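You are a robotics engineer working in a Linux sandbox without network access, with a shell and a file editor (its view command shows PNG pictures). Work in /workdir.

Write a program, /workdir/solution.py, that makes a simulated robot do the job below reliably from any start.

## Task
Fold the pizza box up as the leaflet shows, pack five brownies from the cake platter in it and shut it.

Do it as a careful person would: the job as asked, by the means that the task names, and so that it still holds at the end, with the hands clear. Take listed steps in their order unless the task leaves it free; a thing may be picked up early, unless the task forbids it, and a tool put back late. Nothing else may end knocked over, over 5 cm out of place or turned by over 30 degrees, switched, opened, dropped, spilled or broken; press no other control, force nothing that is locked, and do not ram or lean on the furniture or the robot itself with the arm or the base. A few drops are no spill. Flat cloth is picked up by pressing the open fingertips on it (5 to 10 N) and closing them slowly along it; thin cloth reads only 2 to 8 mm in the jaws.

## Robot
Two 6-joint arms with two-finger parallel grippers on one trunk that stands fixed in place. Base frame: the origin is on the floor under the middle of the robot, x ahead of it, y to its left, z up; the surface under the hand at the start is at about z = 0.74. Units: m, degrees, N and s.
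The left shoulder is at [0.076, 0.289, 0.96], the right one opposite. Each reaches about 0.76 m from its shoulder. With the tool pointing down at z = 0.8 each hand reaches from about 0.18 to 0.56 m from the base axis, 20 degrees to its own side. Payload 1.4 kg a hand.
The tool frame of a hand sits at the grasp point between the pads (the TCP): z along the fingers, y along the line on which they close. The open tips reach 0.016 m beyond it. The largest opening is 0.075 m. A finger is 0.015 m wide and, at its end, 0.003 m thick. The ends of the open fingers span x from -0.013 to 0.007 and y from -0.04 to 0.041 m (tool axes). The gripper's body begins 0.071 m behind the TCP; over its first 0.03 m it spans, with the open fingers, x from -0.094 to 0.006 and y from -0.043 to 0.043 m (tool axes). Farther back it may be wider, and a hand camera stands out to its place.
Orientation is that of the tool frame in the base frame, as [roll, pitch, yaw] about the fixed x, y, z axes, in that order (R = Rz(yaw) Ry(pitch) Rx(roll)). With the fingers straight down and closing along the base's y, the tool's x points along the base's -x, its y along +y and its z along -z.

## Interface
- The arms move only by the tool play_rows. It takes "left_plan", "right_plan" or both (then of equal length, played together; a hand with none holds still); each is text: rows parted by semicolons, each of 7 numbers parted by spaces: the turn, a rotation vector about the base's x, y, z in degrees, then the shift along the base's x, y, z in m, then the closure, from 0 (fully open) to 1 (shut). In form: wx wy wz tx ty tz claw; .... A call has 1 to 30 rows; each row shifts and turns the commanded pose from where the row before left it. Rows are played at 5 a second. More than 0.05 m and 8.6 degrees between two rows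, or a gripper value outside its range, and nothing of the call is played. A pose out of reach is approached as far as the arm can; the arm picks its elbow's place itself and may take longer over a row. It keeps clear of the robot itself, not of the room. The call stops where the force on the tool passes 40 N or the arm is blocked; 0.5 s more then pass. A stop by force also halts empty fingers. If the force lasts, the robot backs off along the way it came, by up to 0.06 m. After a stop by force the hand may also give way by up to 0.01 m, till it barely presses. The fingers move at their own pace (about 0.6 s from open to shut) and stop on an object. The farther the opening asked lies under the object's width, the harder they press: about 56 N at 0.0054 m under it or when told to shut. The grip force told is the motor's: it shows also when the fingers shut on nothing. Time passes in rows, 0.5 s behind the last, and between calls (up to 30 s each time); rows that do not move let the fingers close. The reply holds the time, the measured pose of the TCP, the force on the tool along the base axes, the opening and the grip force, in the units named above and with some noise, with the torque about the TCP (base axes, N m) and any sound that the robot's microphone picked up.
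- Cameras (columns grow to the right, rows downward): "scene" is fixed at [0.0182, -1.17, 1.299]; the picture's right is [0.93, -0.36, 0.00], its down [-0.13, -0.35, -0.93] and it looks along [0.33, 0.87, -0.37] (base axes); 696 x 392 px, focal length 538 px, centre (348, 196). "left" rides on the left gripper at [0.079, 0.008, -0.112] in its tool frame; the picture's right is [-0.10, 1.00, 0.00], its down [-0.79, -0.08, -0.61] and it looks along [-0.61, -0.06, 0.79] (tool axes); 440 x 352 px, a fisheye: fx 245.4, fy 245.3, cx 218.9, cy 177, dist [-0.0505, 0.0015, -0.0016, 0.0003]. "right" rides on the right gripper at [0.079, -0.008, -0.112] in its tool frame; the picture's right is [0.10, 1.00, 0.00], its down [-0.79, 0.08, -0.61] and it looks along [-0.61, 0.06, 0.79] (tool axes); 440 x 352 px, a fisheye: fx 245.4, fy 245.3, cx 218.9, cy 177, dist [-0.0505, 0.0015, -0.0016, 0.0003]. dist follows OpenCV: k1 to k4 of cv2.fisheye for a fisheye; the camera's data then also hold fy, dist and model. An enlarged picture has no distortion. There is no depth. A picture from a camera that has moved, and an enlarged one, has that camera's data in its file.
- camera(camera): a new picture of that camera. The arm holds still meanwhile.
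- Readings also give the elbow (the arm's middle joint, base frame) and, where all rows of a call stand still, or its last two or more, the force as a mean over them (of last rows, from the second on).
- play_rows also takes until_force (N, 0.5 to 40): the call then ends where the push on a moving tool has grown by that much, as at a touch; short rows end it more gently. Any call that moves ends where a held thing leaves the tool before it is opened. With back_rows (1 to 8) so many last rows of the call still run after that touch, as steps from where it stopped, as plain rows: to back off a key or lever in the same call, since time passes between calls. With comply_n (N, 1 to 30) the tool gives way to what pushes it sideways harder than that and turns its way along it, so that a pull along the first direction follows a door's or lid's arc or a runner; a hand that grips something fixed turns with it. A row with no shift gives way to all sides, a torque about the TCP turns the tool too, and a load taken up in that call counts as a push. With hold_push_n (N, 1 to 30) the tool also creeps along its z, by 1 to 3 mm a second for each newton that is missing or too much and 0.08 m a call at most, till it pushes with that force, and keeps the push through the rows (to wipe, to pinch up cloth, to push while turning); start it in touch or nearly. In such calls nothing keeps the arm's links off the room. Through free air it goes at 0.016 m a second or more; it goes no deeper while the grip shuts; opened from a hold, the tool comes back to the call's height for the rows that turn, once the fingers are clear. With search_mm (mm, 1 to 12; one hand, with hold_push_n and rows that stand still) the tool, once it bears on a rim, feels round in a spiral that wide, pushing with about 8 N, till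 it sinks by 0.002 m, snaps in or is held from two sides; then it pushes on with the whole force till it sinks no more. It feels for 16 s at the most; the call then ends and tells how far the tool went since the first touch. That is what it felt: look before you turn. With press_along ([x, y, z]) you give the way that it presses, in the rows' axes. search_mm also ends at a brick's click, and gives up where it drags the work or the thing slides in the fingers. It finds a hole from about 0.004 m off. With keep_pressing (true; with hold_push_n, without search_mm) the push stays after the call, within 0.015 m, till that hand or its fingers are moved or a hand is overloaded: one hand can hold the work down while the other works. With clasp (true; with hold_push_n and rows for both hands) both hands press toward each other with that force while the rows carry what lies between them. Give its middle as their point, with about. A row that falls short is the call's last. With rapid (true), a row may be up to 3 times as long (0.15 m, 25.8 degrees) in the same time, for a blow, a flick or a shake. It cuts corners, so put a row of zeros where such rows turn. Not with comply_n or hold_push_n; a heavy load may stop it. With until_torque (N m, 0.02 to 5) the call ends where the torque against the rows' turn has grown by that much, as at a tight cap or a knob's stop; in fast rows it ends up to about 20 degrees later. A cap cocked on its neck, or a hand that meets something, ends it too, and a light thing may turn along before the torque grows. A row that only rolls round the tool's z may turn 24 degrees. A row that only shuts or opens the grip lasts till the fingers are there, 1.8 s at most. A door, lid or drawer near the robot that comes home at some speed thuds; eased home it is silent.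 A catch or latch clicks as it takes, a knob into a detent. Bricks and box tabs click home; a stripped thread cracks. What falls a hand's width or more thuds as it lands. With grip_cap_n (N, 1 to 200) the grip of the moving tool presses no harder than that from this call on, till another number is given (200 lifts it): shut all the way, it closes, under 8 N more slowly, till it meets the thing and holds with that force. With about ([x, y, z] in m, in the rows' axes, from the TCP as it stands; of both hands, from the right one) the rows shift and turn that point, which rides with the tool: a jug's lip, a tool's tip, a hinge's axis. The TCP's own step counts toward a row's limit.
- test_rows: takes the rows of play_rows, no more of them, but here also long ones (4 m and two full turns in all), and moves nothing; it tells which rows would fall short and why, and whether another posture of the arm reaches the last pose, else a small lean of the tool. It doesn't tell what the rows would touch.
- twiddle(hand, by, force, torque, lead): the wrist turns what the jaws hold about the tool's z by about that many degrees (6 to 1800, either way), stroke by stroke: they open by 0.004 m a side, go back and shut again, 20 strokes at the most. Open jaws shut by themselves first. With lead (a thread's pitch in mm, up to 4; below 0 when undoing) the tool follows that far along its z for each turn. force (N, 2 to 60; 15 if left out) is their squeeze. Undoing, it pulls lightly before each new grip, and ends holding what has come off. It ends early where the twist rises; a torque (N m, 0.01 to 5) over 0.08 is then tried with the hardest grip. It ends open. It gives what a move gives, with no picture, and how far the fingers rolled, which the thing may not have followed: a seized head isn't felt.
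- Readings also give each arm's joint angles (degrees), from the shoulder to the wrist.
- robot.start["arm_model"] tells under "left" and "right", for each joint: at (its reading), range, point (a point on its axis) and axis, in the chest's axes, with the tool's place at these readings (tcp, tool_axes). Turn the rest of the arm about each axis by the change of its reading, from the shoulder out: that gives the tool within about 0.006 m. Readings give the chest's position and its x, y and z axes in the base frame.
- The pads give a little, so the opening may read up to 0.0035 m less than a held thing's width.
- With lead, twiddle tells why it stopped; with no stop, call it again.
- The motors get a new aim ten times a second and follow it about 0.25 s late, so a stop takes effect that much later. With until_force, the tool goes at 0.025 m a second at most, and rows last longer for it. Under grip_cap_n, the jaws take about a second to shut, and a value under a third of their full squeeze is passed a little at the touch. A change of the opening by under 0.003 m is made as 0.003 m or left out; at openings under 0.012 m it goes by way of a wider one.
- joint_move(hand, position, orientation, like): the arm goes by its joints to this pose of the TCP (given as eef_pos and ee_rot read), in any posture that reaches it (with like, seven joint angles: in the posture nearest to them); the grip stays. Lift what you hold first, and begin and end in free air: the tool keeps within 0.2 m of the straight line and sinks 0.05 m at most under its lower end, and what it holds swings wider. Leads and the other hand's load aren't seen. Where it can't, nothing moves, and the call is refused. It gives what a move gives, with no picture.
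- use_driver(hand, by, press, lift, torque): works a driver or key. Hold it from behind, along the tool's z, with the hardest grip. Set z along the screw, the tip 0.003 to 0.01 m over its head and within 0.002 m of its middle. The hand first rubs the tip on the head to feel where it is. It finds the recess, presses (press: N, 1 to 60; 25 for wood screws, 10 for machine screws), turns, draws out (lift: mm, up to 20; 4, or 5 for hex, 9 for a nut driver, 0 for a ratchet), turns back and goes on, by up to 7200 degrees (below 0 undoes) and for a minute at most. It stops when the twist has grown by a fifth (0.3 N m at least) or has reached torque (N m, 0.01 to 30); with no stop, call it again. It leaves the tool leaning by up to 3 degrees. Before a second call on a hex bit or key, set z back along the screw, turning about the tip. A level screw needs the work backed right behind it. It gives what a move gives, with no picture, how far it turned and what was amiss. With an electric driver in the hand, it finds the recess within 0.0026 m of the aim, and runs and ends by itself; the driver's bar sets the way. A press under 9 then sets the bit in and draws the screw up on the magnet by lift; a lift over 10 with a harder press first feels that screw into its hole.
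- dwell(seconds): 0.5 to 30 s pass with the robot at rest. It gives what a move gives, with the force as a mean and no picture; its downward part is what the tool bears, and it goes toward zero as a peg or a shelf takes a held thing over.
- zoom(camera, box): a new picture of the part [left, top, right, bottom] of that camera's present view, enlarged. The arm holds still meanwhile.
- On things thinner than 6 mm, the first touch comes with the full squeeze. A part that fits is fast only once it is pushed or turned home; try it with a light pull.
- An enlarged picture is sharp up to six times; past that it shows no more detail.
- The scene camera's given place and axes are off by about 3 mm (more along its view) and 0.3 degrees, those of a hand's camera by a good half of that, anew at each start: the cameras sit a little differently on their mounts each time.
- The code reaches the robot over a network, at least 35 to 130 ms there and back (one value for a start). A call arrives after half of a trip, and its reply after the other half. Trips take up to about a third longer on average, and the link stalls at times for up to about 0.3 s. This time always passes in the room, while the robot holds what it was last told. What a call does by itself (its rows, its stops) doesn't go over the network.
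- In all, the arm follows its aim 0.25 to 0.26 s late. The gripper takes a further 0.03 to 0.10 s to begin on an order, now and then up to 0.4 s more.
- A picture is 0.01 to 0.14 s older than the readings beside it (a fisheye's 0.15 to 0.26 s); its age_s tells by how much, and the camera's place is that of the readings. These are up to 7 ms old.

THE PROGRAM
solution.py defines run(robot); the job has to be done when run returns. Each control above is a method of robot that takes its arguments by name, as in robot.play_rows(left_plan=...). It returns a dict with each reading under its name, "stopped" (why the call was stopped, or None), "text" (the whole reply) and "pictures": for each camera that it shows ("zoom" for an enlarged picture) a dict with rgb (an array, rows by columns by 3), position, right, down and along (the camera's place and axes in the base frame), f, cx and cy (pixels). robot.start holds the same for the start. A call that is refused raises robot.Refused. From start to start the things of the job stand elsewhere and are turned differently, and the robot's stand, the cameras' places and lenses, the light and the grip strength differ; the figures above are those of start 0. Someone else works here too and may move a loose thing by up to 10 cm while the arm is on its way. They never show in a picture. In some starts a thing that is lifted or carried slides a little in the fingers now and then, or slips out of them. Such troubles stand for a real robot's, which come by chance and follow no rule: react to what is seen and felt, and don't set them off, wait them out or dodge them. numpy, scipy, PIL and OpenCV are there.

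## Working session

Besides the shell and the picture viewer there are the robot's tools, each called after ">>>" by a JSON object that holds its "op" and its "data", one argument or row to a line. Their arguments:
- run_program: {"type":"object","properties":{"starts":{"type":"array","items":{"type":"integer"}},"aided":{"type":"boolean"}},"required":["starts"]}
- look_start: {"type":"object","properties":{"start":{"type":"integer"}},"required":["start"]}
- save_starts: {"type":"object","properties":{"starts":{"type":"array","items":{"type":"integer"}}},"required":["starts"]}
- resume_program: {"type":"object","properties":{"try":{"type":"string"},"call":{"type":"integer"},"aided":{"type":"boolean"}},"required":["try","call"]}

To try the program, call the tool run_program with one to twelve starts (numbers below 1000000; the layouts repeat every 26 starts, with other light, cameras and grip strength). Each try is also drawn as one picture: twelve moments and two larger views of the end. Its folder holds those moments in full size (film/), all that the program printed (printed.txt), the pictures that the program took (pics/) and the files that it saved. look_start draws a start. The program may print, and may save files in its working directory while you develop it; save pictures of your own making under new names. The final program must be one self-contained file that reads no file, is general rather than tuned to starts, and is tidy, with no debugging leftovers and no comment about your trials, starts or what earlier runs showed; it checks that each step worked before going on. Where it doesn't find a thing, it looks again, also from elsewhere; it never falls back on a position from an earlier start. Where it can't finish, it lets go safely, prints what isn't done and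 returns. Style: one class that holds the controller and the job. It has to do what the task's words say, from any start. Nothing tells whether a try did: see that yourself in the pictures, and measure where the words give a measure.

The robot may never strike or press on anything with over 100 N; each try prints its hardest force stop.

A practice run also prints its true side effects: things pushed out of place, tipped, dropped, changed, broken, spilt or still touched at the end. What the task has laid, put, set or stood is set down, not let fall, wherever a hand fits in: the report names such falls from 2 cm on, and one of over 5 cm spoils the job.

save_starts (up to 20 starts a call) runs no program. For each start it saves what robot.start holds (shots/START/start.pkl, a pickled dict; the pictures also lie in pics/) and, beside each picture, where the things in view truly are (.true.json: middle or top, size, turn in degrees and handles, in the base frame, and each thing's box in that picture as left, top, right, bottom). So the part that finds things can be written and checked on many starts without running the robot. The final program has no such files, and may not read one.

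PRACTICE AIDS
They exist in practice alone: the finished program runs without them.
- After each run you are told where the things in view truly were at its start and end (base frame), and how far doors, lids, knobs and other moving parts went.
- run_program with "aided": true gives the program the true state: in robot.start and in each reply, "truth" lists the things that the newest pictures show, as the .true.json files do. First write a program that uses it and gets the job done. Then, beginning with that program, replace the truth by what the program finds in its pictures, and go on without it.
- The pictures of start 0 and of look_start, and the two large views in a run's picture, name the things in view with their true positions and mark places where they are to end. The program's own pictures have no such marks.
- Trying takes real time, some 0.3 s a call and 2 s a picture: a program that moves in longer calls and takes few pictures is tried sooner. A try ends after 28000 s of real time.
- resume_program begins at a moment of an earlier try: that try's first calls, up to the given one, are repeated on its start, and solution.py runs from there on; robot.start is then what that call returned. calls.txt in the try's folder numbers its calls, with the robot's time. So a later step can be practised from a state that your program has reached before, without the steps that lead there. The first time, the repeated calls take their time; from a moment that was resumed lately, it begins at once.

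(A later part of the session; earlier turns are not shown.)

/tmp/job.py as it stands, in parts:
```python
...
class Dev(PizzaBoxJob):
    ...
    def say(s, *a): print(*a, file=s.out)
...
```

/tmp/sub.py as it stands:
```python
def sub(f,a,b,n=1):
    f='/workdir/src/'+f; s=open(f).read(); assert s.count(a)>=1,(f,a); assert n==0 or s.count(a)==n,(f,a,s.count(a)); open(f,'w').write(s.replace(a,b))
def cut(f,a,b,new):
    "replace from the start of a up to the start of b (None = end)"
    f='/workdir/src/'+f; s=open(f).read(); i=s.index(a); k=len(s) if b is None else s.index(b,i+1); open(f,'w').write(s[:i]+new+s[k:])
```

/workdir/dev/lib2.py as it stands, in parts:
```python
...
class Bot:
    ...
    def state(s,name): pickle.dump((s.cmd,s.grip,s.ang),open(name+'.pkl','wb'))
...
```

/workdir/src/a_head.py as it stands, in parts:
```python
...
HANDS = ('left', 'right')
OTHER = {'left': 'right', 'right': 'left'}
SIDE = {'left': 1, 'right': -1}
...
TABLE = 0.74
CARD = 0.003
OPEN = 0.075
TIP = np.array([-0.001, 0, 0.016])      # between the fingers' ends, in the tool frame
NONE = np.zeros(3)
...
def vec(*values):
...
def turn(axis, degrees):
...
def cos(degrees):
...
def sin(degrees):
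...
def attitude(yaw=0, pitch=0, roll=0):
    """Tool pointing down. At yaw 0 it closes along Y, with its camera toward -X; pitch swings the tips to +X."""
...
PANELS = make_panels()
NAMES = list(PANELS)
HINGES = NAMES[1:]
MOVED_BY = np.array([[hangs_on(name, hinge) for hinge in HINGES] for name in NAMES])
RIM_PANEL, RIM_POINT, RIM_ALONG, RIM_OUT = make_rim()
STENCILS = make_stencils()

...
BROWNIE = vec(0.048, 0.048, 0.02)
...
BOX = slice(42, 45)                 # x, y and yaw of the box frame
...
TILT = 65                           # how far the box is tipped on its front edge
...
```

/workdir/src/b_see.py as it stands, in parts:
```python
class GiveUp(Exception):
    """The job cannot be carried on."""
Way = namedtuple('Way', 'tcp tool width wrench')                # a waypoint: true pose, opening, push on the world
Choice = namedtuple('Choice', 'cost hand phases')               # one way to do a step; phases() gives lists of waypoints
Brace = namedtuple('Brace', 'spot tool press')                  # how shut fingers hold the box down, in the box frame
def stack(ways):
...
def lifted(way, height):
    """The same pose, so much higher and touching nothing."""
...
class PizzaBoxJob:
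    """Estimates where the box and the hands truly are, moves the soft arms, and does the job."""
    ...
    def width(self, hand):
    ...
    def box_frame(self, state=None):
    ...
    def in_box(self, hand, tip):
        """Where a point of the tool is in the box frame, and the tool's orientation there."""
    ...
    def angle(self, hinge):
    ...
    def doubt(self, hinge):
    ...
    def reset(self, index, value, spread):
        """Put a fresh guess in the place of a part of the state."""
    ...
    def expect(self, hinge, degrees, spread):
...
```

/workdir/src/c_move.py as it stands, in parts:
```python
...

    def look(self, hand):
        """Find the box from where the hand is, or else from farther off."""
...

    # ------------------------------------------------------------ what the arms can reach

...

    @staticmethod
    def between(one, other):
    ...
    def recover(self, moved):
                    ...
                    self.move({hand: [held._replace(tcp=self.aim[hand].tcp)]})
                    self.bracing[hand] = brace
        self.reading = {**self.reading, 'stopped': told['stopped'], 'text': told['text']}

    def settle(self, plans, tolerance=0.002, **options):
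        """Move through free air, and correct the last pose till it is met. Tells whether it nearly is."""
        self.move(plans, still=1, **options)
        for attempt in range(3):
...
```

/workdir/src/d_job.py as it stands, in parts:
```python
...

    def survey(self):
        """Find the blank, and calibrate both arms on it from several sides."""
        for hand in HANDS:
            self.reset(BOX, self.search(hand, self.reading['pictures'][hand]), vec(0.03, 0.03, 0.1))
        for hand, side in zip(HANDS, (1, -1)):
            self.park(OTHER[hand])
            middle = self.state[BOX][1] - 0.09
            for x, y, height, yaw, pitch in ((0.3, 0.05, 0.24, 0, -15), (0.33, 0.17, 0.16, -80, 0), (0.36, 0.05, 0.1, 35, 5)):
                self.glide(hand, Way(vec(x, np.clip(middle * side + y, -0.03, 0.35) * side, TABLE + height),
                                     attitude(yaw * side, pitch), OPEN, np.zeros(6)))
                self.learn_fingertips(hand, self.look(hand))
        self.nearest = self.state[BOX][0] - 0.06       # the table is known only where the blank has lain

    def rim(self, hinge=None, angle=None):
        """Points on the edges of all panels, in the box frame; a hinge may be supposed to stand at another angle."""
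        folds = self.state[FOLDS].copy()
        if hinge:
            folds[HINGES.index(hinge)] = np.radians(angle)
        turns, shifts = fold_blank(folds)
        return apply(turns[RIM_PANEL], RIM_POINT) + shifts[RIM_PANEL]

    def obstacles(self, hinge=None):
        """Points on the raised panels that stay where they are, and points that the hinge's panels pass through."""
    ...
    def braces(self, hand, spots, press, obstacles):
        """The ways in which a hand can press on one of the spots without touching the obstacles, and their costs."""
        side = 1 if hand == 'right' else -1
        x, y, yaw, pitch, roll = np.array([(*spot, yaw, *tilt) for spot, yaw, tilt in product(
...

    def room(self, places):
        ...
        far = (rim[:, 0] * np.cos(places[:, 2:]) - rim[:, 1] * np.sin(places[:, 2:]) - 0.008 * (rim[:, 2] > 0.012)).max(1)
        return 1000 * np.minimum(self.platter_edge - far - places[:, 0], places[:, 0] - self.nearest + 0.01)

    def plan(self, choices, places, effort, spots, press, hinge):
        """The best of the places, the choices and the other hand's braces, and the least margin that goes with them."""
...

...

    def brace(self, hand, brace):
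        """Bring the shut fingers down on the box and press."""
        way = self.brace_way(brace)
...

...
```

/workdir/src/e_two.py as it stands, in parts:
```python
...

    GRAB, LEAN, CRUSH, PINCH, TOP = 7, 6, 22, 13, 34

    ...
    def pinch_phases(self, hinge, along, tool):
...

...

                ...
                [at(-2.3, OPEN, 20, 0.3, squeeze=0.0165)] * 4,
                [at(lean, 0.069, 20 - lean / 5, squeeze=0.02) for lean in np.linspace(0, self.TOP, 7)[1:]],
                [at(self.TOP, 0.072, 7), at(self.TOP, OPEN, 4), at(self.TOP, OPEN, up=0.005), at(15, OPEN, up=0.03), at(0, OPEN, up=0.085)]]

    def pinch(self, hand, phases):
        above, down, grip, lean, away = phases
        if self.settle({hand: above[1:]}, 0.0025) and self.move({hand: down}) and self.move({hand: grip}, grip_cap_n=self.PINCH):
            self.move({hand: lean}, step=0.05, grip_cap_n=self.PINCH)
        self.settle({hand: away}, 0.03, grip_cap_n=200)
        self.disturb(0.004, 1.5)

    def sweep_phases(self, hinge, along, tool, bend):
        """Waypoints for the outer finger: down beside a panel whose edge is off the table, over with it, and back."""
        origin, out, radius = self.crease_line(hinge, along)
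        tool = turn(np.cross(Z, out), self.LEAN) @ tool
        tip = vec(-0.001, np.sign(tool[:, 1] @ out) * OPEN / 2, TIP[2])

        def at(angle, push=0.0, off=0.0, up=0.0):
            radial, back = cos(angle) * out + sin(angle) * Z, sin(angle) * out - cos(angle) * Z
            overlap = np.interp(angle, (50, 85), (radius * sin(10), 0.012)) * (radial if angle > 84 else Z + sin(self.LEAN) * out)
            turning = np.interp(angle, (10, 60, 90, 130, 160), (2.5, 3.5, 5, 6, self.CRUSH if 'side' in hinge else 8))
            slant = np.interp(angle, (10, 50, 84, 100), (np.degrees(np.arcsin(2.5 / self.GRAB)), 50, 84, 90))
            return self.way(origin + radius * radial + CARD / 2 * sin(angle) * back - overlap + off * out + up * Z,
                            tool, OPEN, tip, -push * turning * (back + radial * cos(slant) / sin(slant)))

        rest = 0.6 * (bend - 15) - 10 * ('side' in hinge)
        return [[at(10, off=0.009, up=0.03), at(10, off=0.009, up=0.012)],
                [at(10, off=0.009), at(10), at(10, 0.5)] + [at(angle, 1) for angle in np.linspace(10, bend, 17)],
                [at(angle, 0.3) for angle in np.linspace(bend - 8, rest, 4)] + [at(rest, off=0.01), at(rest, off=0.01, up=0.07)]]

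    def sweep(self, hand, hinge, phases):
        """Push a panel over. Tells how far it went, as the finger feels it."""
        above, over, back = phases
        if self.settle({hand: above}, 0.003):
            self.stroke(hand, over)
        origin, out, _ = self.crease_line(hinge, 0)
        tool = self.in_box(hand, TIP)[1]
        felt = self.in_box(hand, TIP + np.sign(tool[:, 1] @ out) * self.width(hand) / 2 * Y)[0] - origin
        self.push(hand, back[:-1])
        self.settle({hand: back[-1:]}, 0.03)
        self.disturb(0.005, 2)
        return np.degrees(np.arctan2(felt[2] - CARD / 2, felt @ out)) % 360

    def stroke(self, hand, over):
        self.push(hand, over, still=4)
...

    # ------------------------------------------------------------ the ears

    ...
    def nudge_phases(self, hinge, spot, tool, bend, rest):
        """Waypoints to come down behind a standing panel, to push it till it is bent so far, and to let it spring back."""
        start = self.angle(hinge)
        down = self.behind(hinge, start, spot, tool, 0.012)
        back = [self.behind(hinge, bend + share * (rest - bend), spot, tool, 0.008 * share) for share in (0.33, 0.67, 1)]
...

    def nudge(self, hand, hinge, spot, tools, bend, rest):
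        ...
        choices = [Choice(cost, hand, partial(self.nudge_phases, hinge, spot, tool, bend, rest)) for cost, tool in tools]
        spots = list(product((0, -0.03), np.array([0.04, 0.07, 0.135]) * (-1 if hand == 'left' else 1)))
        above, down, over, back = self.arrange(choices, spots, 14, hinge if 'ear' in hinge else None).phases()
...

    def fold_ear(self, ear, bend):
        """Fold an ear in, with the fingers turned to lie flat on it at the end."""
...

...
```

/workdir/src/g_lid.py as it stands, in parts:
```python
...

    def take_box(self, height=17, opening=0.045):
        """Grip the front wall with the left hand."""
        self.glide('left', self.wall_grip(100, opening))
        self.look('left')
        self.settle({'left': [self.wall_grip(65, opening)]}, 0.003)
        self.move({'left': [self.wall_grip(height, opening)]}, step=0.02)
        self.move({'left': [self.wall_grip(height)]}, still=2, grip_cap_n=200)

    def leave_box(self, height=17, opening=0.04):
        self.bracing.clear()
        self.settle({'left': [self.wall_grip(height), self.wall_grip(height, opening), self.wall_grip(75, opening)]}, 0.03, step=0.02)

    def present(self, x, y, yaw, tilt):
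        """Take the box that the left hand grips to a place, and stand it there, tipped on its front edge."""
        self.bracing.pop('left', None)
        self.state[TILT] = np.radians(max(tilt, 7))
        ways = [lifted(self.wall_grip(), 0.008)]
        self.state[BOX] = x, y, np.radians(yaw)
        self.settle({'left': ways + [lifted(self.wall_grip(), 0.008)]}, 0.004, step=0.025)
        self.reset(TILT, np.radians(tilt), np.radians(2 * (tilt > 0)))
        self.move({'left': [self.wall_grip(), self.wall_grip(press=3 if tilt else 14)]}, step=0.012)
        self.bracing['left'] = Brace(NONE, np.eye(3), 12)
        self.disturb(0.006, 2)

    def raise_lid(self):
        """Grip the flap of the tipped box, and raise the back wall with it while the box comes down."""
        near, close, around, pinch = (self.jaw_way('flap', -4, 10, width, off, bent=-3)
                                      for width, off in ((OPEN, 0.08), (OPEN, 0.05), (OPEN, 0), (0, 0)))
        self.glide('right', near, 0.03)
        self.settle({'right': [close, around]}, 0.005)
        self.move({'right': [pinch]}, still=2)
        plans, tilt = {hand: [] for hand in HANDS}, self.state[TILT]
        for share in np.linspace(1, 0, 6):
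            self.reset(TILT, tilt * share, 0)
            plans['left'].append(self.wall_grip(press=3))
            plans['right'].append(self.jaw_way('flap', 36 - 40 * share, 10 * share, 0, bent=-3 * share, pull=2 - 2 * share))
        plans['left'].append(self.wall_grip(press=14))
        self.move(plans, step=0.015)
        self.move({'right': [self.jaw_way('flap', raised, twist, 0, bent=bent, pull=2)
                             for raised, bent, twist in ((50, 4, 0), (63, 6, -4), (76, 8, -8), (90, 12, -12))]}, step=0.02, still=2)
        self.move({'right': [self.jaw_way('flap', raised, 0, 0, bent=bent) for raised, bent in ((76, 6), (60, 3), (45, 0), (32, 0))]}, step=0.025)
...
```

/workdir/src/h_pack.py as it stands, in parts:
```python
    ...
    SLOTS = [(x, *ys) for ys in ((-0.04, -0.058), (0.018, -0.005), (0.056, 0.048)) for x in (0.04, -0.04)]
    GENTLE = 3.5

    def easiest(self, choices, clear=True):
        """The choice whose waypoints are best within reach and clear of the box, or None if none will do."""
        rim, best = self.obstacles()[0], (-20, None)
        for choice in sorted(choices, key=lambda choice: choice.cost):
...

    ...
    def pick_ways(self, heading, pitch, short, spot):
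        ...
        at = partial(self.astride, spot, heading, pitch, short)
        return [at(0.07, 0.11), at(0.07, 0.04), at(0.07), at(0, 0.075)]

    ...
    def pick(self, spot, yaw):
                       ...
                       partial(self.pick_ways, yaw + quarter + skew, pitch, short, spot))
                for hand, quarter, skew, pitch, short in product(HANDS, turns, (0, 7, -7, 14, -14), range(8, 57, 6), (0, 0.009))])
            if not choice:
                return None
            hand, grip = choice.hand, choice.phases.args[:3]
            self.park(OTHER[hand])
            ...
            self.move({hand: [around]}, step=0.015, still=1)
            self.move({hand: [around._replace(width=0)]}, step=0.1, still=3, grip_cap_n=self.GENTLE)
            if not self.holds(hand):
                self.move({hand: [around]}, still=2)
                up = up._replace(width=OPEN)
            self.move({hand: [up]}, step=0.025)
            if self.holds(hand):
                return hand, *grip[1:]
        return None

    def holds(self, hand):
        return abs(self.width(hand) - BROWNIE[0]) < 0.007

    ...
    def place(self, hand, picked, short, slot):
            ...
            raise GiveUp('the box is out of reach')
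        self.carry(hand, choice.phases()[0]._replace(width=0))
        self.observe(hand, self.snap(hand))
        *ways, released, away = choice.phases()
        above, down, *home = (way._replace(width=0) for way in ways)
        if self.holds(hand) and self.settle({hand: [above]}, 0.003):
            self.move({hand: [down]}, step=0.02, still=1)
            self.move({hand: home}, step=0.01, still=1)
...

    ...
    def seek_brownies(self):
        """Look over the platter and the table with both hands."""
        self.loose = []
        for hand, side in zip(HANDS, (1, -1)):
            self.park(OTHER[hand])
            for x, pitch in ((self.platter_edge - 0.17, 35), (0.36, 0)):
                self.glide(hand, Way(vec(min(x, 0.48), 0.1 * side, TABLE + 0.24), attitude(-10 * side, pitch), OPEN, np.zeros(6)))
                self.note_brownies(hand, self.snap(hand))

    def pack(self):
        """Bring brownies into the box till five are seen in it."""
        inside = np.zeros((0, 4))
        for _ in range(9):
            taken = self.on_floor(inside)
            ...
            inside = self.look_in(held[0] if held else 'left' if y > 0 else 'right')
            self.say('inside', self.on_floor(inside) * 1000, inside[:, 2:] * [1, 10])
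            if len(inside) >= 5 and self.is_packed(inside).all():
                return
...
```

```bash
cd /workdir; cat > /tmp/p1.py <<'E'
exec(open('/tmp/sub.py').read())
cut('c_move.py','    def look(self, hand):','    # ------------------------------------------------------------ what the arms','''    def overhead(self, hand, x, y, height, yaw, pitch):
        """Take a hand to a view of the table; y and yaw are given as for the left hand."""
        self.glide(hand, Way(vec(x, y * SIDE[hand], TABLE + height), attitude(yaw * SIDE[hand], pitch), OPEN, np.zeros(6)))

    def look(self, hand):
        """Find the box from where the hand is, or else from farther off."""
        for view in (None, (0.28, 0.1, 0.22, 0, -6), (0.3, 0.25, 0.23, -40, -3), (0.3, 0, 0.2, -20, 0), (0.4, 0.2, 0.2, -70, 0)):
            if view:
                self.let_go()
                self.overhead(hand, *view)
            picture = self.snap(hand)
            if self.observe(hand, picture):
                return picture
        raise GiveUp('the box is not to be seen')

''')
cut('d_job.py','    def survey(self):','    def rim(','''    def survey(self):
        """Find the blank and the platter, and calibrate both arms on the blank from several sides."""
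        first = self.search('right', self.reading['pictures']['right'])
        self.reset(BOX, first, vec(0.03, 0.03, 0.1))
        for hand in HANDS:
            self.park(OTHER[hand])
            middle = SIDE[hand] * (self.state[BOX][1] - 0.09)
            for x, y, *pose in ((0.28, 0.05, 0.22, 0, -6), (0.33, 0.17, 0.16, -80, 0), (0.36, 0.05, 0.1, 35, 5)):
                self.overhead(hand, x, np.clip(middle + y, 0.03, 0.35), *pose)
                picture = self.look(hand)
                self.learn_fingertips(hand, picture)
                self.note_brownies(hand, picture)
        lain = self.state[BOX][0] if abs(self.state[BOX][0] - first[0]) < 0.04 else first[0]
        self.table_edge = lain - 0.146                     # the table is known to reach as far as the blank has lain
        self.platter_edge = lain + 0.2
        if len(self.loose) < 3:
            self.seek_brownies()
        if not self.loose:
            raise GiveUp('no brownies are to be seen')
        self.platter_edge = np.median([brownie[0] for brownie in self.loose]) - 0.036

''')
sub('d_job.py',"places[:, 0] - self.nearest + 0.01)","places[:, 0] - self.table_edge - 0.045)")
sub('d_job.py',"side = 1 if hand == 'right' else -1","side = -SIDE[hand]")
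cut('d_job.py','    def plan(','    def brace(self','''    def over_table(self, way):
        """How many mm the fingers keep off the platter and, where they are down on the table, off its edge."""
        x, _, z = np.moveaxis(way.tcp + TIP[2] * way.tool[..., 2] - TABLE * Z, -1, 0)
        half = (np.asarray(way.width) / 2 + 0.005) * np.abs(way.tool[..., 0, 1])
        return 1000 * np.minimum(self.platter_edge - x - half + 0.5 * np.maximum(z - 0.03, 0), x - half - self.table_edge + (z > 0.008))

    def plan(self, choices, places, effort, spots, press, hinge):
        """The best of the places, the choices and the other hand's braces, with its score and its least margin."""
        def worth(margin):
            return np.minimum(np.minimum(margin, 14), 3 * margin)

        def reach(hand, ways):
            there = self.carried(ways, places[:, None])
            return np.minimum(self.margin(hand, there), self.over_table(there))

        fixed, swept = self.obstacles(hinge)
        room, holders, best = self.room(places), {}, (-np.inf,)
        for choice in choices:
            phases, other = choice.phases(), OTHER[choice.hand]
            ways = stack(phases[0][:1] + [way for phase in phases[1:] for way in phase[::-5][::-1]])
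            margin = np.minimum(np.minimum(reach(choice.hand, ways).min(1), room), self.leeway(ways, fixed).min() + 3)
            cost = effort + choice.cost
            if (worth(margin) - cost).max() <= best[0] + (2 if press else 0):
                continue
            brace = None
            if press:
                if other not in holders:
                    options, costs = self.braces(other, spots, press, np.r_[fixed, swept])
                    holders[other] = options, costs, reach(other, self.brace_way(options))
                options, costs, holds = holders[other]
                likely = places[np.argmax(worth(np.minimum(margin, holds.max(1))) - cost)]
                worker = self.occupied(choice.hand, self.carried(Way(*(part[:, None] for part in ways)), likely), True)
                holder = self.carried(self.brace_way(options), likely)
                gap = np.min([*self.between(worker, self.occupied(other, holder)),
                              *self.between(worker, self.occupied(other, holder, True)),
                              *self.between([part[[0, -1]] for part in worker], self.occupied(other, lifted(holder, 0.09)))], 0)
                if other in self.bracing:
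                    held = self.bracing[other]
                    costs = costs + 3 * np.any((options.spot != held.spot) | np.any(options.tool != held.tool, -1), -1)
                margin = np.minimum(np.minimum(margin[:, None], holds), gap + 3)
                cost = cost[:, None] + costs + 12 * self.swivel(ways, options) ** 2
            index = np.unravel_index(np.argmax(worth(margin) - cost), margin.shape)
            if press:
                brace = Brace(options.spot[index[1]], options.tool[index[1]], press)
            best = max(best, (worth(margin[index]) - cost[index], margin[index], index[0], choice, brace), key=lambda entry: entry[0])
        return best

    def swivel(self, ways, braces):
        """The most that a hand's pushes turn the box about each brace, as a share of what its friction withstands."""
        origin, axes = self.box_frame()
        torque = np.cross(ways.tcp[:, None] - origin - braces.spot @ axes.T, ways.wrench[:, None, :3])[..., 2]
        lever = np.maximum(0.14 ** 2 - (braces.spot ** 2).sum(1), 0.006) / 0.12
        return (np.abs(torque) / (0.55 * (braces.press - ways.wrench[:, 2:3]) * lever)).max(0)

    def arrange(self, choices, spots=(), press=0, hinge=None):
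        """Pick one of the choices, slide the box to where that is in reach, and bring the hands to their posts."""
        for attempt in range(6):
            here = self.state[BOX].copy()
            places = np.array([here, *product(np.arange(self.platter_edge - 0.11, self.table_edge + 0.055, -0.012),
                                              (0, 0.05, 0.1, 0.15), np.radians([0, -7, 7]))])[:None if attempt < 4 else 1]
            away = np.abs(places - here)
            effort = (away @ [30, 10, 0] + np.abs(places - [0, 0.08, 0]) @ [0, 10, 12] + 5 + 4 * attempt) * np.any(away, 1)
            score, margin, index, choice, brace = self.plan(choices, places[:1], effort[:1], spots, press, hinge)
            if score < 6 - 4 * attempt:
                score, margin, index, choice, brace = self.plan(choices, places, effort, spots, press, hinge)
            if index:
                self.slide_box(places[index])
                continue
            if margin < -8:
                break
            other = OTHER[choice.hand]
            if not (brace and other in self.bracing and all(map(np.array_equal, brace, self.bracing[other]))):
                self.let_go()
            self.glide(choice.hand, choice.phases()[0][0])
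            self.look(choice.hand)
            if np.linalg.norm((self.state[BOX] - here) * [1, 1, 0.2]) > 0.025:
                self.let_go()
            elif not brace or self.bracing or self.brace(other, brace):
                return choice
        raise GiveUp('the box cannot be brought to where it can be worked on')

''')
sub('d_job.py','''        """Bring the shut fingers down on the box and press."""''','''        """Bring the shut fingers down on the box and press. Tells whether they got there."""''')
sub('d_job.py','''            self.bracing[hand] = brace

    def let_go''','''            self.bracing[hand] = brace
            self.disturb(0.002, 0.5)
            self.observe(OTHER[hand], self.snap(OTHER[hand]))
        return hand in self.bracing

    def let_go''')

# ---- sides and ears
cut('e_two.py','    GRAB, LEAN, CRUSH','    @staticmethod','')
sub('e_two.py','for lean in np.linspace(0, self.TOP, 7)[1:]]','for lean in np.linspace(0, 34, 7)[1:]]')
sub('e_two.py','[at(self.TOP, 0.072, 7), at(self.TOP, OPEN, 4), at(self.TOP, OPEN, up=0.005),','[at(34, 0.072, 7), at(34, OPEN, 4), at(34, OPEN, up=0.005),')
cut('e_two.py','    def pinch(self','    # ------------------------------------------------------------ the ears','''    def pinch(self, hand, phases):
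        """Lift the edge of a flat panel. Tells whether the jaws held it to the end."""
        above, down, grip, lean, away = phases
        held = (self.settle({hand: above[1:]}, 0.0025) and self.move({hand: down}) and self.move({hand: grip}, grip_cap_n=13)
                and self.move({hand: lean}, step=0.05, grip_cap_n=13) and self.reading[hand + '_gripper_force'] > 2)
        self.settle({hand: away}, 0.03, grip_cap_n=200)
        self.disturb(0.004, 1.5)
        return held

    def sweep_phases(self, side, along, tool, lean):
        """Waypoints for the outer finger: down beside a side whose edge is off the table, over with it, and back."""
        origin, out, radius = self.crease_line(side, along)
        tool, first = turn(np.cross(Z, out), lean) @ tool, np.clip(self.angle(side), 10, 18)
        tip = vec(-0.001, np.sign(tool[:, 1] @ out) * OPEN / 2, TIP[2])

        def at(angle, push=0.0, off=0.0, up=0.0):
            radial, back = cos(angle) * out + sin(angle) * Z, sin(angle) * out - cos(angle) * Z
            overlap = np.interp(angle, (50, 85), (radius * sin(first), 0.014)) * (radial if angle > 84 else Z + sin(lean) * out)
            turning, slant = np.interp(angle, (10, 60, 90, 130, 160), (2.5, 3.5, 5, 6, 22)), np.interp(angle, (10, 50, 80), (21, 50, 80))
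            return self.way(origin + radius * radial + CARD / 2 * sin(angle) * back - overlap + off * out + up * Z,
                            tool, OPEN, tip, -push * turning * (back + radial * cos(slant) / sin(slant)))

        return [[at(first, off=0.008, up=0.03), at(first, off=0.008, up=0.015)],
                [at(first, off=0.008), at(first), at(first, 0.5)] + [at(angle, 1) for angle in np.linspace(first, 168, 17)],
                [at(angle, 0.3) for angle in np.linspace(160, 82, 4)] + [at(82, off=0.01), at(82, off=0.01, up=0.07)]]

    def sweep(self, hand, phases):
        """Push a side over, down to the floor, and let it spring back."""
        above, over, back = phases
        if self.settle({hand: above}, 0.003):
            self.push(hand, over, still=4)
            self.push(hand, back[:-1])
        self.settle({hand: back[-1:]}, 0.03)
        self.disturb(0.007, 3)

    def side_phases(self, side, along, tool, lean):
        return self.pinch_phases(side, along, tool) + self.sweep_phases(side, along, tool, lean)

    def fold_side(self, side):
        """Fold a side over, far enough for it to spring back to nearly upright."""
        across = np.sign(PANELS[side].hinge[0])
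        choices = [Choice(10 * abs(along) + 0.4 * (6 - lean), hand, partial(self.side_phases, side, along, attitude(yaw), lean))
                   for lean, along, hand, yaw in product((6, -2), (0, 0.04, -0.04, 0.075, -0.075), HANDS, (90, -90))]
        spots = list(product(across * vec(0.02, -0.02, -0.06), (-0.085, -0.05, 0, 0.05, 0.085)))
        for _ in range(5):
            choice = self.arrange(choices, spots, 22, side)
            for _ in range(3):
                if self.angle(side) > 17:
                    break
                held = self.pinch(choice.hand, choice.phases()[:5])
                self.expect(side, 20 if held else 8, 12)
                self.look(choice.hand)
            self.sweep(choice.hand, choice.phases()[5:])
            self.expect(side, 60, 22)
            for ear in EARS:
                if PANELS[ear].parent == side:
                    self.expect(ear, -10, 10)
            self.look(choice.hand)
            if self.angle(side) > 68:
                return
        raise GiveUp('the %s does not stay up' % side)

    def fold_sides(self):
        for side in SIDES:
            self.fold_side(side)

''')
sub('e_two.py',"        start = self.angle(hinge)\n        down = self.behind(hinge, start, spot, tool, 0.012)","        start = self.angle(hinge)\n        down = self.behind(hinge, start - min(2 * self.doubt(hinge), 20), spot, tool, 0.012)")
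cut('e_two.py','    def fold_ear(',None,'''    def fold_ear(self, ear):
        """Fold an ear in, with the fingers turned to lie flat on it at the end."""
        panel = PANELS[ear]
        across, along = np.sign(panel.hinge[:2])
        hand = 'left' if along > 0 else 'right'
        tools = [(0.2 * pitch + 0.05 * (60 - yaw), turn(Y, -pitch) @ attitude(yaw * across * along))
                 for pitch, yaw in product((0, 15, 30), (60, 30, 0))]
        self.nudge(hand, ear, panel.hinge + 0.04 * panel.outward + 0.002 * across * X, tools, 155, 92)
        self.expect(ear, 80, 4.5)
        self.expect(panel.parent, min(self.angle(panel.parent), 75), 4)

    def inspect(self, guesses):
        """Look at the whole box from above, and measure the hinges that have a guess (angle, spread) anew."""
        self.let_go()
        self.glide('left', self.way(vec(0, 0.13, 0.15), attitude(-80), OPEN))
        for hinge, guess in guesses.items():
            self.expect(hinge, *guess)
        self.look('left')
        for hinge in guesses:
            if self.doubt(hinge) > 5:
                self.expect(hinge, self.angle(hinge), 4.5)

    def fold_ears(self):
        for _ in range(3):
            for ear in EARS:
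                if self.angle(ear) < 45:
                    self.fold_ear(ear)
            self.inspect(dict.fromkeys(EARS, (78, 30)))
            if min(map(self.angle, EARS)) > 45:
                return
        raise GiveUp('an ear does not stay folded in')

    def straighten(self, side):
        """Push a side upright, from where it springs back less far than it stood."""
        tools = [(0.1 * pitch + 0.02 * abs(yaw), turn(Y, -pitch) @ attitude(yaw)) for pitch, yaw in product((0, 15, 30), (0, 45, -45, 90))]
        self.nudge('left', side, vec(np.sign(PANELS[side].hinge[0]) * 0.135, 0.07, 0), tools, 98, 80)
        self.expect(side, 79, 4)
''')
sub('e_two.py',"np.array([0.04, 0.07, 0.135]) * (-1 if hand == 'left' else 1)","-SIDE[hand] * vec(0.04, 0.07, 0.135)")
sub('a_head.py',"HINGES = NAMES[1:]\n","HINGES = NAMES[1:]\nSIDES = ('far side', 'near side')\nEARS = ('far back ear', 'near back ear', 'far front ear', 'near front ear')\n")
E
python3 /tmp/p1.py && echo ok
cat > /tmp/p2.py <<'E'
exec(open('/tmp/sub.py').read())
cut('g_lid.py','    def take_box(',None,'''    def take_box(self, height=17, opening=0.045):
        """Grip the front wall with the left hand."""
        for _ in range(3):
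            self.glide('left', self.wall_grip(100, opening))
            self.look('left')
            if self.settle({'left': [self.wall_grip(65, opening)]}, 0.003):
                self.move({'left': [self.wall_grip(height, opening)]}, step=0.02)
                self.move({'left': [self.wall_grip(height)]}, still=2, grip_cap_n=200)
                self.holding = self.holds_wall()
                if self.holding:
                    return
                self.leave_box(height, opening)
        raise GiveUp('the front wall cannot be gripped')

    def leave_box(self, height=17, opening=0.04):
        self.bracing.clear()
        self.holding = False
        self.settle({'left': [self.wall_grip(height), self.wall_grip(height, opening), self.wall_grip(75, opening)]}, 0.03, step=0.02)
        self.disturb(0.002, 0.5)

    def hold_still(self, press, height=17):
        """Have the left hand, which grips the front wall, bear down on the table."""
        self.move({'left': [self.wall_grip(height), self.wall_grip(height, press=press)]}, step=0.012)
        self.bracing['left'] = Brace(NONE, np.eye(3), press)

    def present(self, x, y, yaw, tilt):
        """Take the box that the left hand grips to a place, and stand it there, tipped on its front edge."""
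        self.bracing.pop('left', None)
        self.state[TILT] = np.radians(max(tilt, 7))
        ways = [lifted(self.wall_grip(), 0.008)]
        self.state[BOX] = x, y, np.radians(yaw)
        self.settle({'left': ways + [lifted(self.wall_grip(), 0.008)]}, 0.004, step=0.025)
        self.reset(TILT, np.radians(tilt), np.radians(2 * (tilt > 0)))
        self.hold_still(3 if tilt else 14)
        self.disturb(0.006, 2)
        if not self.holds_wall():
            self.reset(TILT, 0, 0)
            self.leave_box()
            self.disturb(0.02, 6)
            self.take_box()
            self.present(x, y, yaw, tilt)

    def stand_back(self, x, y, height, tool=None):
        """Take the right hand in a straight line to a place that is clear of the lid."""
        self.settle({'right': [Way(vec(x, y, TABLE + height), self.aim['right'].tool if tool is None else tool, OPEN, np.zeros(6))]},
                    0.03, step=0.05)

    def peer(self, way):
        self.settle({'right': self.over_the_box('right', way) if self.angle('back wall') < 10 else [way]}, 0.01, step=0.05)
        self.observe('right', self.snap('right'))

    def twist(self, hinge, raised, bend):
        """Grip a panel of the lid and bend it over."""
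        for _ in range(3):
            self.peer(self.twist_phases(hinge, raised, bend)[0][0])
            near, around, grip, twist, back, away = self.twist_phases(hinge, raised, bend)
            self.settle({'right': near[1:] + around}, 0.004)
            self.move({'right': grip}, still=2)
            if self.layers() != 1:
                self.move({'right': around + near[1:]}, step=0.02)
                self.expect('back wall', self.angle('back wall'), 7)
                continue
            self.move({'right': twist}, step=0.02, still=2)
            held = self.layers() == 1
            self.move({'right': back + away}, step=0.02)
            self.expect(hinge, *((0.6 * bend - 12, 6) if held else (35, 20)))
            self.expect('back wall', self.angle('back wall'), 5)
            if held:
                return
        raise GiveUp('the %s cannot be gripped' % hinge)

    def squeeze(self, hinge, raised):
        """Squeeze a standing panel flat against its parent, so that it springs back to a right angle."""
        for _ in range(3):
            self.peer(self.squeeze_phases(hinge, raised)[0][0])
            near, around, slant, close, flat, away = self.squeeze_phases(hinge, raised)
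            self.settle({'right': near[1:] + around}, 0.004)
            self.move({'right': slant + close}, step=0.014)
            self.move({'right': flat}, still=3)
            held = self.layers() == 2
            self.settle({'right': away}, 0.03, step=0.025)
            self.expect(hinge, *((94, 4.5) if held else (65, 15)))
            if held:
                return
            self.disturb(0.006, 2)
        raise GiveUp('the %s does not stay folded in' % hinge)

    def layers(self):
        """How many layers of card the right hand's shut jaws hold."""
        return np.searchsorted([0.001, 0.0034, 0.009], self.width('right'))

    def lid_way(self, across, pitch, raised, bent, along, lean, off=0.0, push=0.0):
        """The shut fingers touch the lid's outer face, so far along it from its hinge."""
        rotation, shift = self.posed('lid', {'back wall': raised, 'lid': bent})
        spot, yaw = vec(across, -0.1525 - along, -CARD / 2 - 0.002 - off), np.interp(lean, (40, 70), (0, -20))
        return self.way(rotation @ spot + shift, turn(X, self.state[TILT] * 180 / np.pi) @ turn(Y, -pitch) @ attitude(yaw, roll=lean), 0,
                        force=push * (rotation[:, 2] + 0.5 * rotation[:, 1] * (bent < 60)))

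    RISE = ((45, 0, 0.165, 72), (62, 3, 0.16, 70), (80, 8, 0.15, 68), (92, 17, 0.14, 64))     # as lid_way takes them

    def raise_back_wall(self, x):
        """Tip the box, put a finger under its lid, let the box down again and push the lid upright."""
        at = partial(self.lid_way, -0.02, 0)
        for _ in range(3):
            self.glide('right', Way(vec(0.33, -0.33, TABLE + 0.27), attitude(-20, roll=72), 0, np.zeros(6)), 0.03)
            self.present(x, 0.16, 0, 32)
            raised = max(self.angle('back wall') - 4, -4)
            self.settle({'right': [at(raised, -2, along, 72, 0.035) for along in (0.275, 0.2)]}, 0.006, step=0.04)
            plans = {hand: [] for hand in HANDS}
            for tilt in np.linspace(32, 0, 6):
                self.reset(TILT, np.radians(tilt), 0)
                plans['left'].append(self.wall_grip(press=3))
                plans['right'].append(at(max(38 - 1.2 * tilt, raised), 0, 0.185, 72))
            self.move(plans, step=0.015)
            self.hold_still(14)
            self.move({'right': [at(*step, push=1) for step in self.RISE]}, step=0.02, still=2)
            self.settle({'right': [at(*step) for step in self.RISE[::-1]] + [at(24, 0, along, 72, 0.02) for along in (0.18, 0.27)]},
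                        0.03, step=0.03)
            self.stand_back(0.33, -0.25, 0.32, attitude(-25, roll=50))
            self.disturb(0.006, 2)
            self.expect('lid', -1, 2)
            self.expect('back wall', 24, 10)
            self.observe('right', self.snap('right'))
            if self.angle('back wall') > 14:
                return
        raise GiveUp('the back wall does not stay up')

    def fold_lid(self):
        """With the box in the left hand, crease the back wall, the wings and the flap."""
        x = np.clip(0.355, self.table_edge + 0.04, self.platter_edge - 0.14)
        self.take_box()
        self.present(x, 0.08, 0, 0)
        for ear in EARS[:2]:
            self.squeeze(ear, 0)
        self.raise_back_wall(x)
        self.present(x, 0.3, -22, 14)
        self.twist('far wing', 28, 168)
        self.stand_back(x - 0.065, -0.08, 0.31)
        self.present(x, 0.25, -10, 13)
        self.twist('near wing', 30, 168)
        self.stand_back(0.33, -0.24, 0.32, attitude(-25, roll=60))
        self.present(x, 0.14, 8, 6)
        self.twist('flap', 20, 123)
        self.squeeze('flap', 60)
        self.stand_back(0.36, -0.33, 0.26, attitude(-25, roll=70))
        self.present(max(0.29, self.platter_edge - 0.274), 0.12, 0, 0)
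        self.leave_box()
        self.expect('back wall', 24, 7)
''')
sub('h_pack.py',"    GENTLE = 3.5\n","    SNUG = 0.04                                            # the opening that holds a brownie with about 4 N\n")
sub('h_pack.py',"at(0.07), at(0, 0.075)]","at(0.07), at(self.SNUG, 0.075)]")
sub('h_pack.py',"""            self.move({hand: [around._replace(width=0)]}, step=0.1, still=3, grip_cap_n=self.GENTLE)
            if not self.holds(hand):
                self.move({hand: [around]}, still=2)
                up = up._replace(width=OPEN)
            self.move({hand: [up]}, step=0.025)
            if self.holds(hand):
                return hand, *grip[1:]
""","""            self.move({hand: [around._replace(width=self.SNUG)]}, step=0.1, still=4, grip_cap_n=5)
            if self.holds(hand):
                self.move({hand: [up]}, step=0.02)
                if self.holds(hand):
                    return hand, *grip[1:]
                self.move({hand: [around._replace(width=self.SNUG, tcp=around.tcp + 0.024 * Z)]}, step=0.02)
            self.move({hand: [self.aim[hand]._replace(width=around.width), up._replace(width=around.width)]})
""")
sub('h_pack.py',"return abs(self.width(hand) - BROWNIE[0]) < 0.007","return self.reading[hand + '_gripper_force'] > 1.2 and self.width(hand) > 0.03")
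sub('h_pack.py',"choice.phases()[0]._replace(width=0))","choice.phases()[0]._replace(width=self.SNUG))")
sub('h_pack.py',"(way._replace(width=0) for way in ways)","(way._replace(width=self.SNUG) for way in ways)")
sub('h_pack.py',"        if self.holds(hand) and self.settle({hand: [above]}, 0.003):\n","        if self.holds(hand):\n            self.settle({hand: [above]}, 0.003)\n")
sub('h_pack.py',"""        if not choice:
            raise GiveUp('the box is out of reach')
        self.carry""","        self.carry")
sub('h_pack.py',"    def easiest(self, choices, clear=True):\n        \"\"\"The choice whose waypoints are best within reach and clear of the box, or None if none will do.\"\"\"\n        rim, best = self.obstacles()[0], (-20, None)","    def easiest(self, choices, clear=True, least=-np.inf):\n        \"\"\"The choice whose waypoints are best within reach and clear of the box, or None if none scores the least.\"\"\"\n        rim, best = self.obstacles()[0], (least, None)")
sub('h_pack.py',"range(8, 57, 6), (0, 0.009))])","range(8, 57, 6), (0, 0.009))], least=-30)")
sub('h_pack.py',"            self.say('inside', self.on_floor(inside) * 1000, inside[:, 2:] * [1, 10])\n","")
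sub('h_pack.py',"        inside = np.zeros((0, 4))\n        for _ in range(9):","        inside, self.loose = np.zeros((0, 4)), []\n        for _ in range(12):")
cut('h_pack.py',"        self.loose = []\n        for hand, side in","    def pack(","""        self.loose = []
        for hand in HANDS:
            self.park(OTHER[hand])
            for x, pitch in ((min(self.platter_edge - 0.17, 0.48), 35), (0.33, 0)):
                self.overhead(hand, x, 0.1, 0.24, -10, pitch)
                self.note_brownies(hand, self.snap(hand))

""")
E
python3 /tmp/p2.py && echo ok
cat > src/i_shut.py <<'E'

    # ------------------------------------------------------------ shutting the lid

    def shut_phases(self, across, pitch, raised=88):
        """Waypoints to get under the lid, to stand it up, to ease off, to lead the wings and then the flap in,
        to press the lid down near its front edge and to come away."""
        rest, at = self.angle('back wall'), partial(self.lid_way, across, pitch)
        return [[at(rest, 0, 0.27, 72, 0.03), at(rest, 0, 0.165, 72, 0.022)],
                [at(*step, push=1) for step in ((rest + 8, 0, 0.165, 72), *self.RISE)],
                [at(90, 9, 0.14, 64, push=0.5)],
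                [at(*step, push=2) for step in ((92, 28, 0.13, 58), (92, 42, 0.12, 50), (92, 55, 0.11, 40))],
                [at(*step, push=3) for step in ((raised + 2, 66, 0.105, 32), (raised, 76, 0.1, 27))]
                + [at(raised, 90, 0.1, 22, push=push) for push in (4, 8)],
                [at(90, 90, 0.1, 20, push=2), at(90, 90, 0.1, 18, 0.012), at(90, 90, 0.165, 12, 0.014)]
                + [at(90, 90, 0.165, 12, push=push) for push in (0, 5, 12)],
                [at(90, 90, 0.165, 12, off) for off in (0.004, 0.03, 0.12)]]

    def backstop(self, *steps):
        """Move the shut fingers of the left hand in front of the front wall, by steps of y and z in mm."""
        self.settle({'left': [self.wall_way(0, y, z, 35, 0) for y, z in steps]}, 0.004, step=0.02)

    def lower_lid(self):
        """Push the lid over with the right hand, while the left one keeps the box from tipping and sliding."""
        choice = self.easiest([Choice(60 * abs(across) + 0.1 * pitch, 'right', partial(self.lid_path, across, pitch))
                               for across, pitch in product((0, 0.025, 0.05, -0.03, -0.06), (0, 12, 24))], False)
        self.park('right')
        self.take_box(28, 0.03)
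        self.hold_still(12, 28)
        under, rise, ease, wings, _, press, away = self.shut_phases(*choice.phases.args)
        self.glide('right', lifted(under[0], 0.12))
        self.settle({'right': under}, 0.005)
        self.move({'right': rise + ease}, step=0.016, still=1)
        self.leave_box(28, 0.03)
        self.backstop((125, 70), (112, 27))
        self.move({'left': [self.wall_way(0, 106, 27, 35, 0)]}, step=0.01)
        for raised in (88, 82, 76):
            self.move({'right': wings}, step=0.012, still=1)
            flap = self.shut_phases(*choice.phases.args, raised)[4]
            self.move({'right': flap}, step=0.01, still=4)
            if self.in_box('right', TIP)[0][2] < 0.066:
                break
            self.move({'right': flap[1::-1]}, step=0.014)
            wings = wings[-1:]
        self.backstop((135, 50), (230, 150))
        self.move({'right': press}, step=0.014, still=3)
        self.settle({'right': away}, 0.03, step=0.012)
        self.disturb(0.008, 3)

    def lid_path(self, across, pitch):
        return [way for phase in self.shut_phases(across, pitch) for way in (phase[0], phase[-1])]

    def shut(self):
        self.lower_lid()
        self.park('right')
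        for hinge in ('back wall', 'far wing', 'near wing', 'flap'):
            self.expect(hinge, 90, 3)
        self.inspect({'lid': (80, 14)})
        if self.angle('back wall') + self.angle('lid') < 171:
            raise GiveUp('the lid does not stay shut')

    # ------------------------------------------------------------ the whole job

    def retire(self):
        """Let go of the box and take both hands out of the way."""
        self.move({'right': [self.aim['right']._replace(width=OPEN, wrench=np.zeros(6))]} if self.holding else
                  {hand: [self.aim[hand]] for hand in HANDS}, still=1, grip_cap_n=200)
        if self.holding:
            self.settle({'right': [lifted(self.aim['right'], 0.05)]}, 0.03)
            self.park('right')
            self.reset(TILT, 0, 0)
            self.leave_box()
        self.let_go()
        for hand in HANDS:
            self.park(hand)

    def steps(self):
        return [('find the blank and the brownies', self.survey), ('fold the sides up', self.fold_sides),
                ('lift the edge of the inner wall', self.lift_inner_wall), ('fold the ears in', self.fold_ears),
                ('roll the front wall over the ears', self.fold_front_wall),
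                ('crease the back wall, the wings and the flap', self.fold_lid), ('pack five brownies', self.pack),
                ('shut the lid', self.shut)]

    def run(self):
        steps = self.steps()
        try:
            while steps:
                steps[0][1]()
                del steps[0]
        except (GiveUp, self.robot.Refused) as trouble:
            print('Stopped: %s. Not done: %s.' % (trouble, '; '.join(name for name, _ in steps)))
        self.retire()
E
cat > src/z_run.py <<'E'


def run(robot):
    PizzaBoxJob(robot).run()
E
```

```text
ok
ok
```

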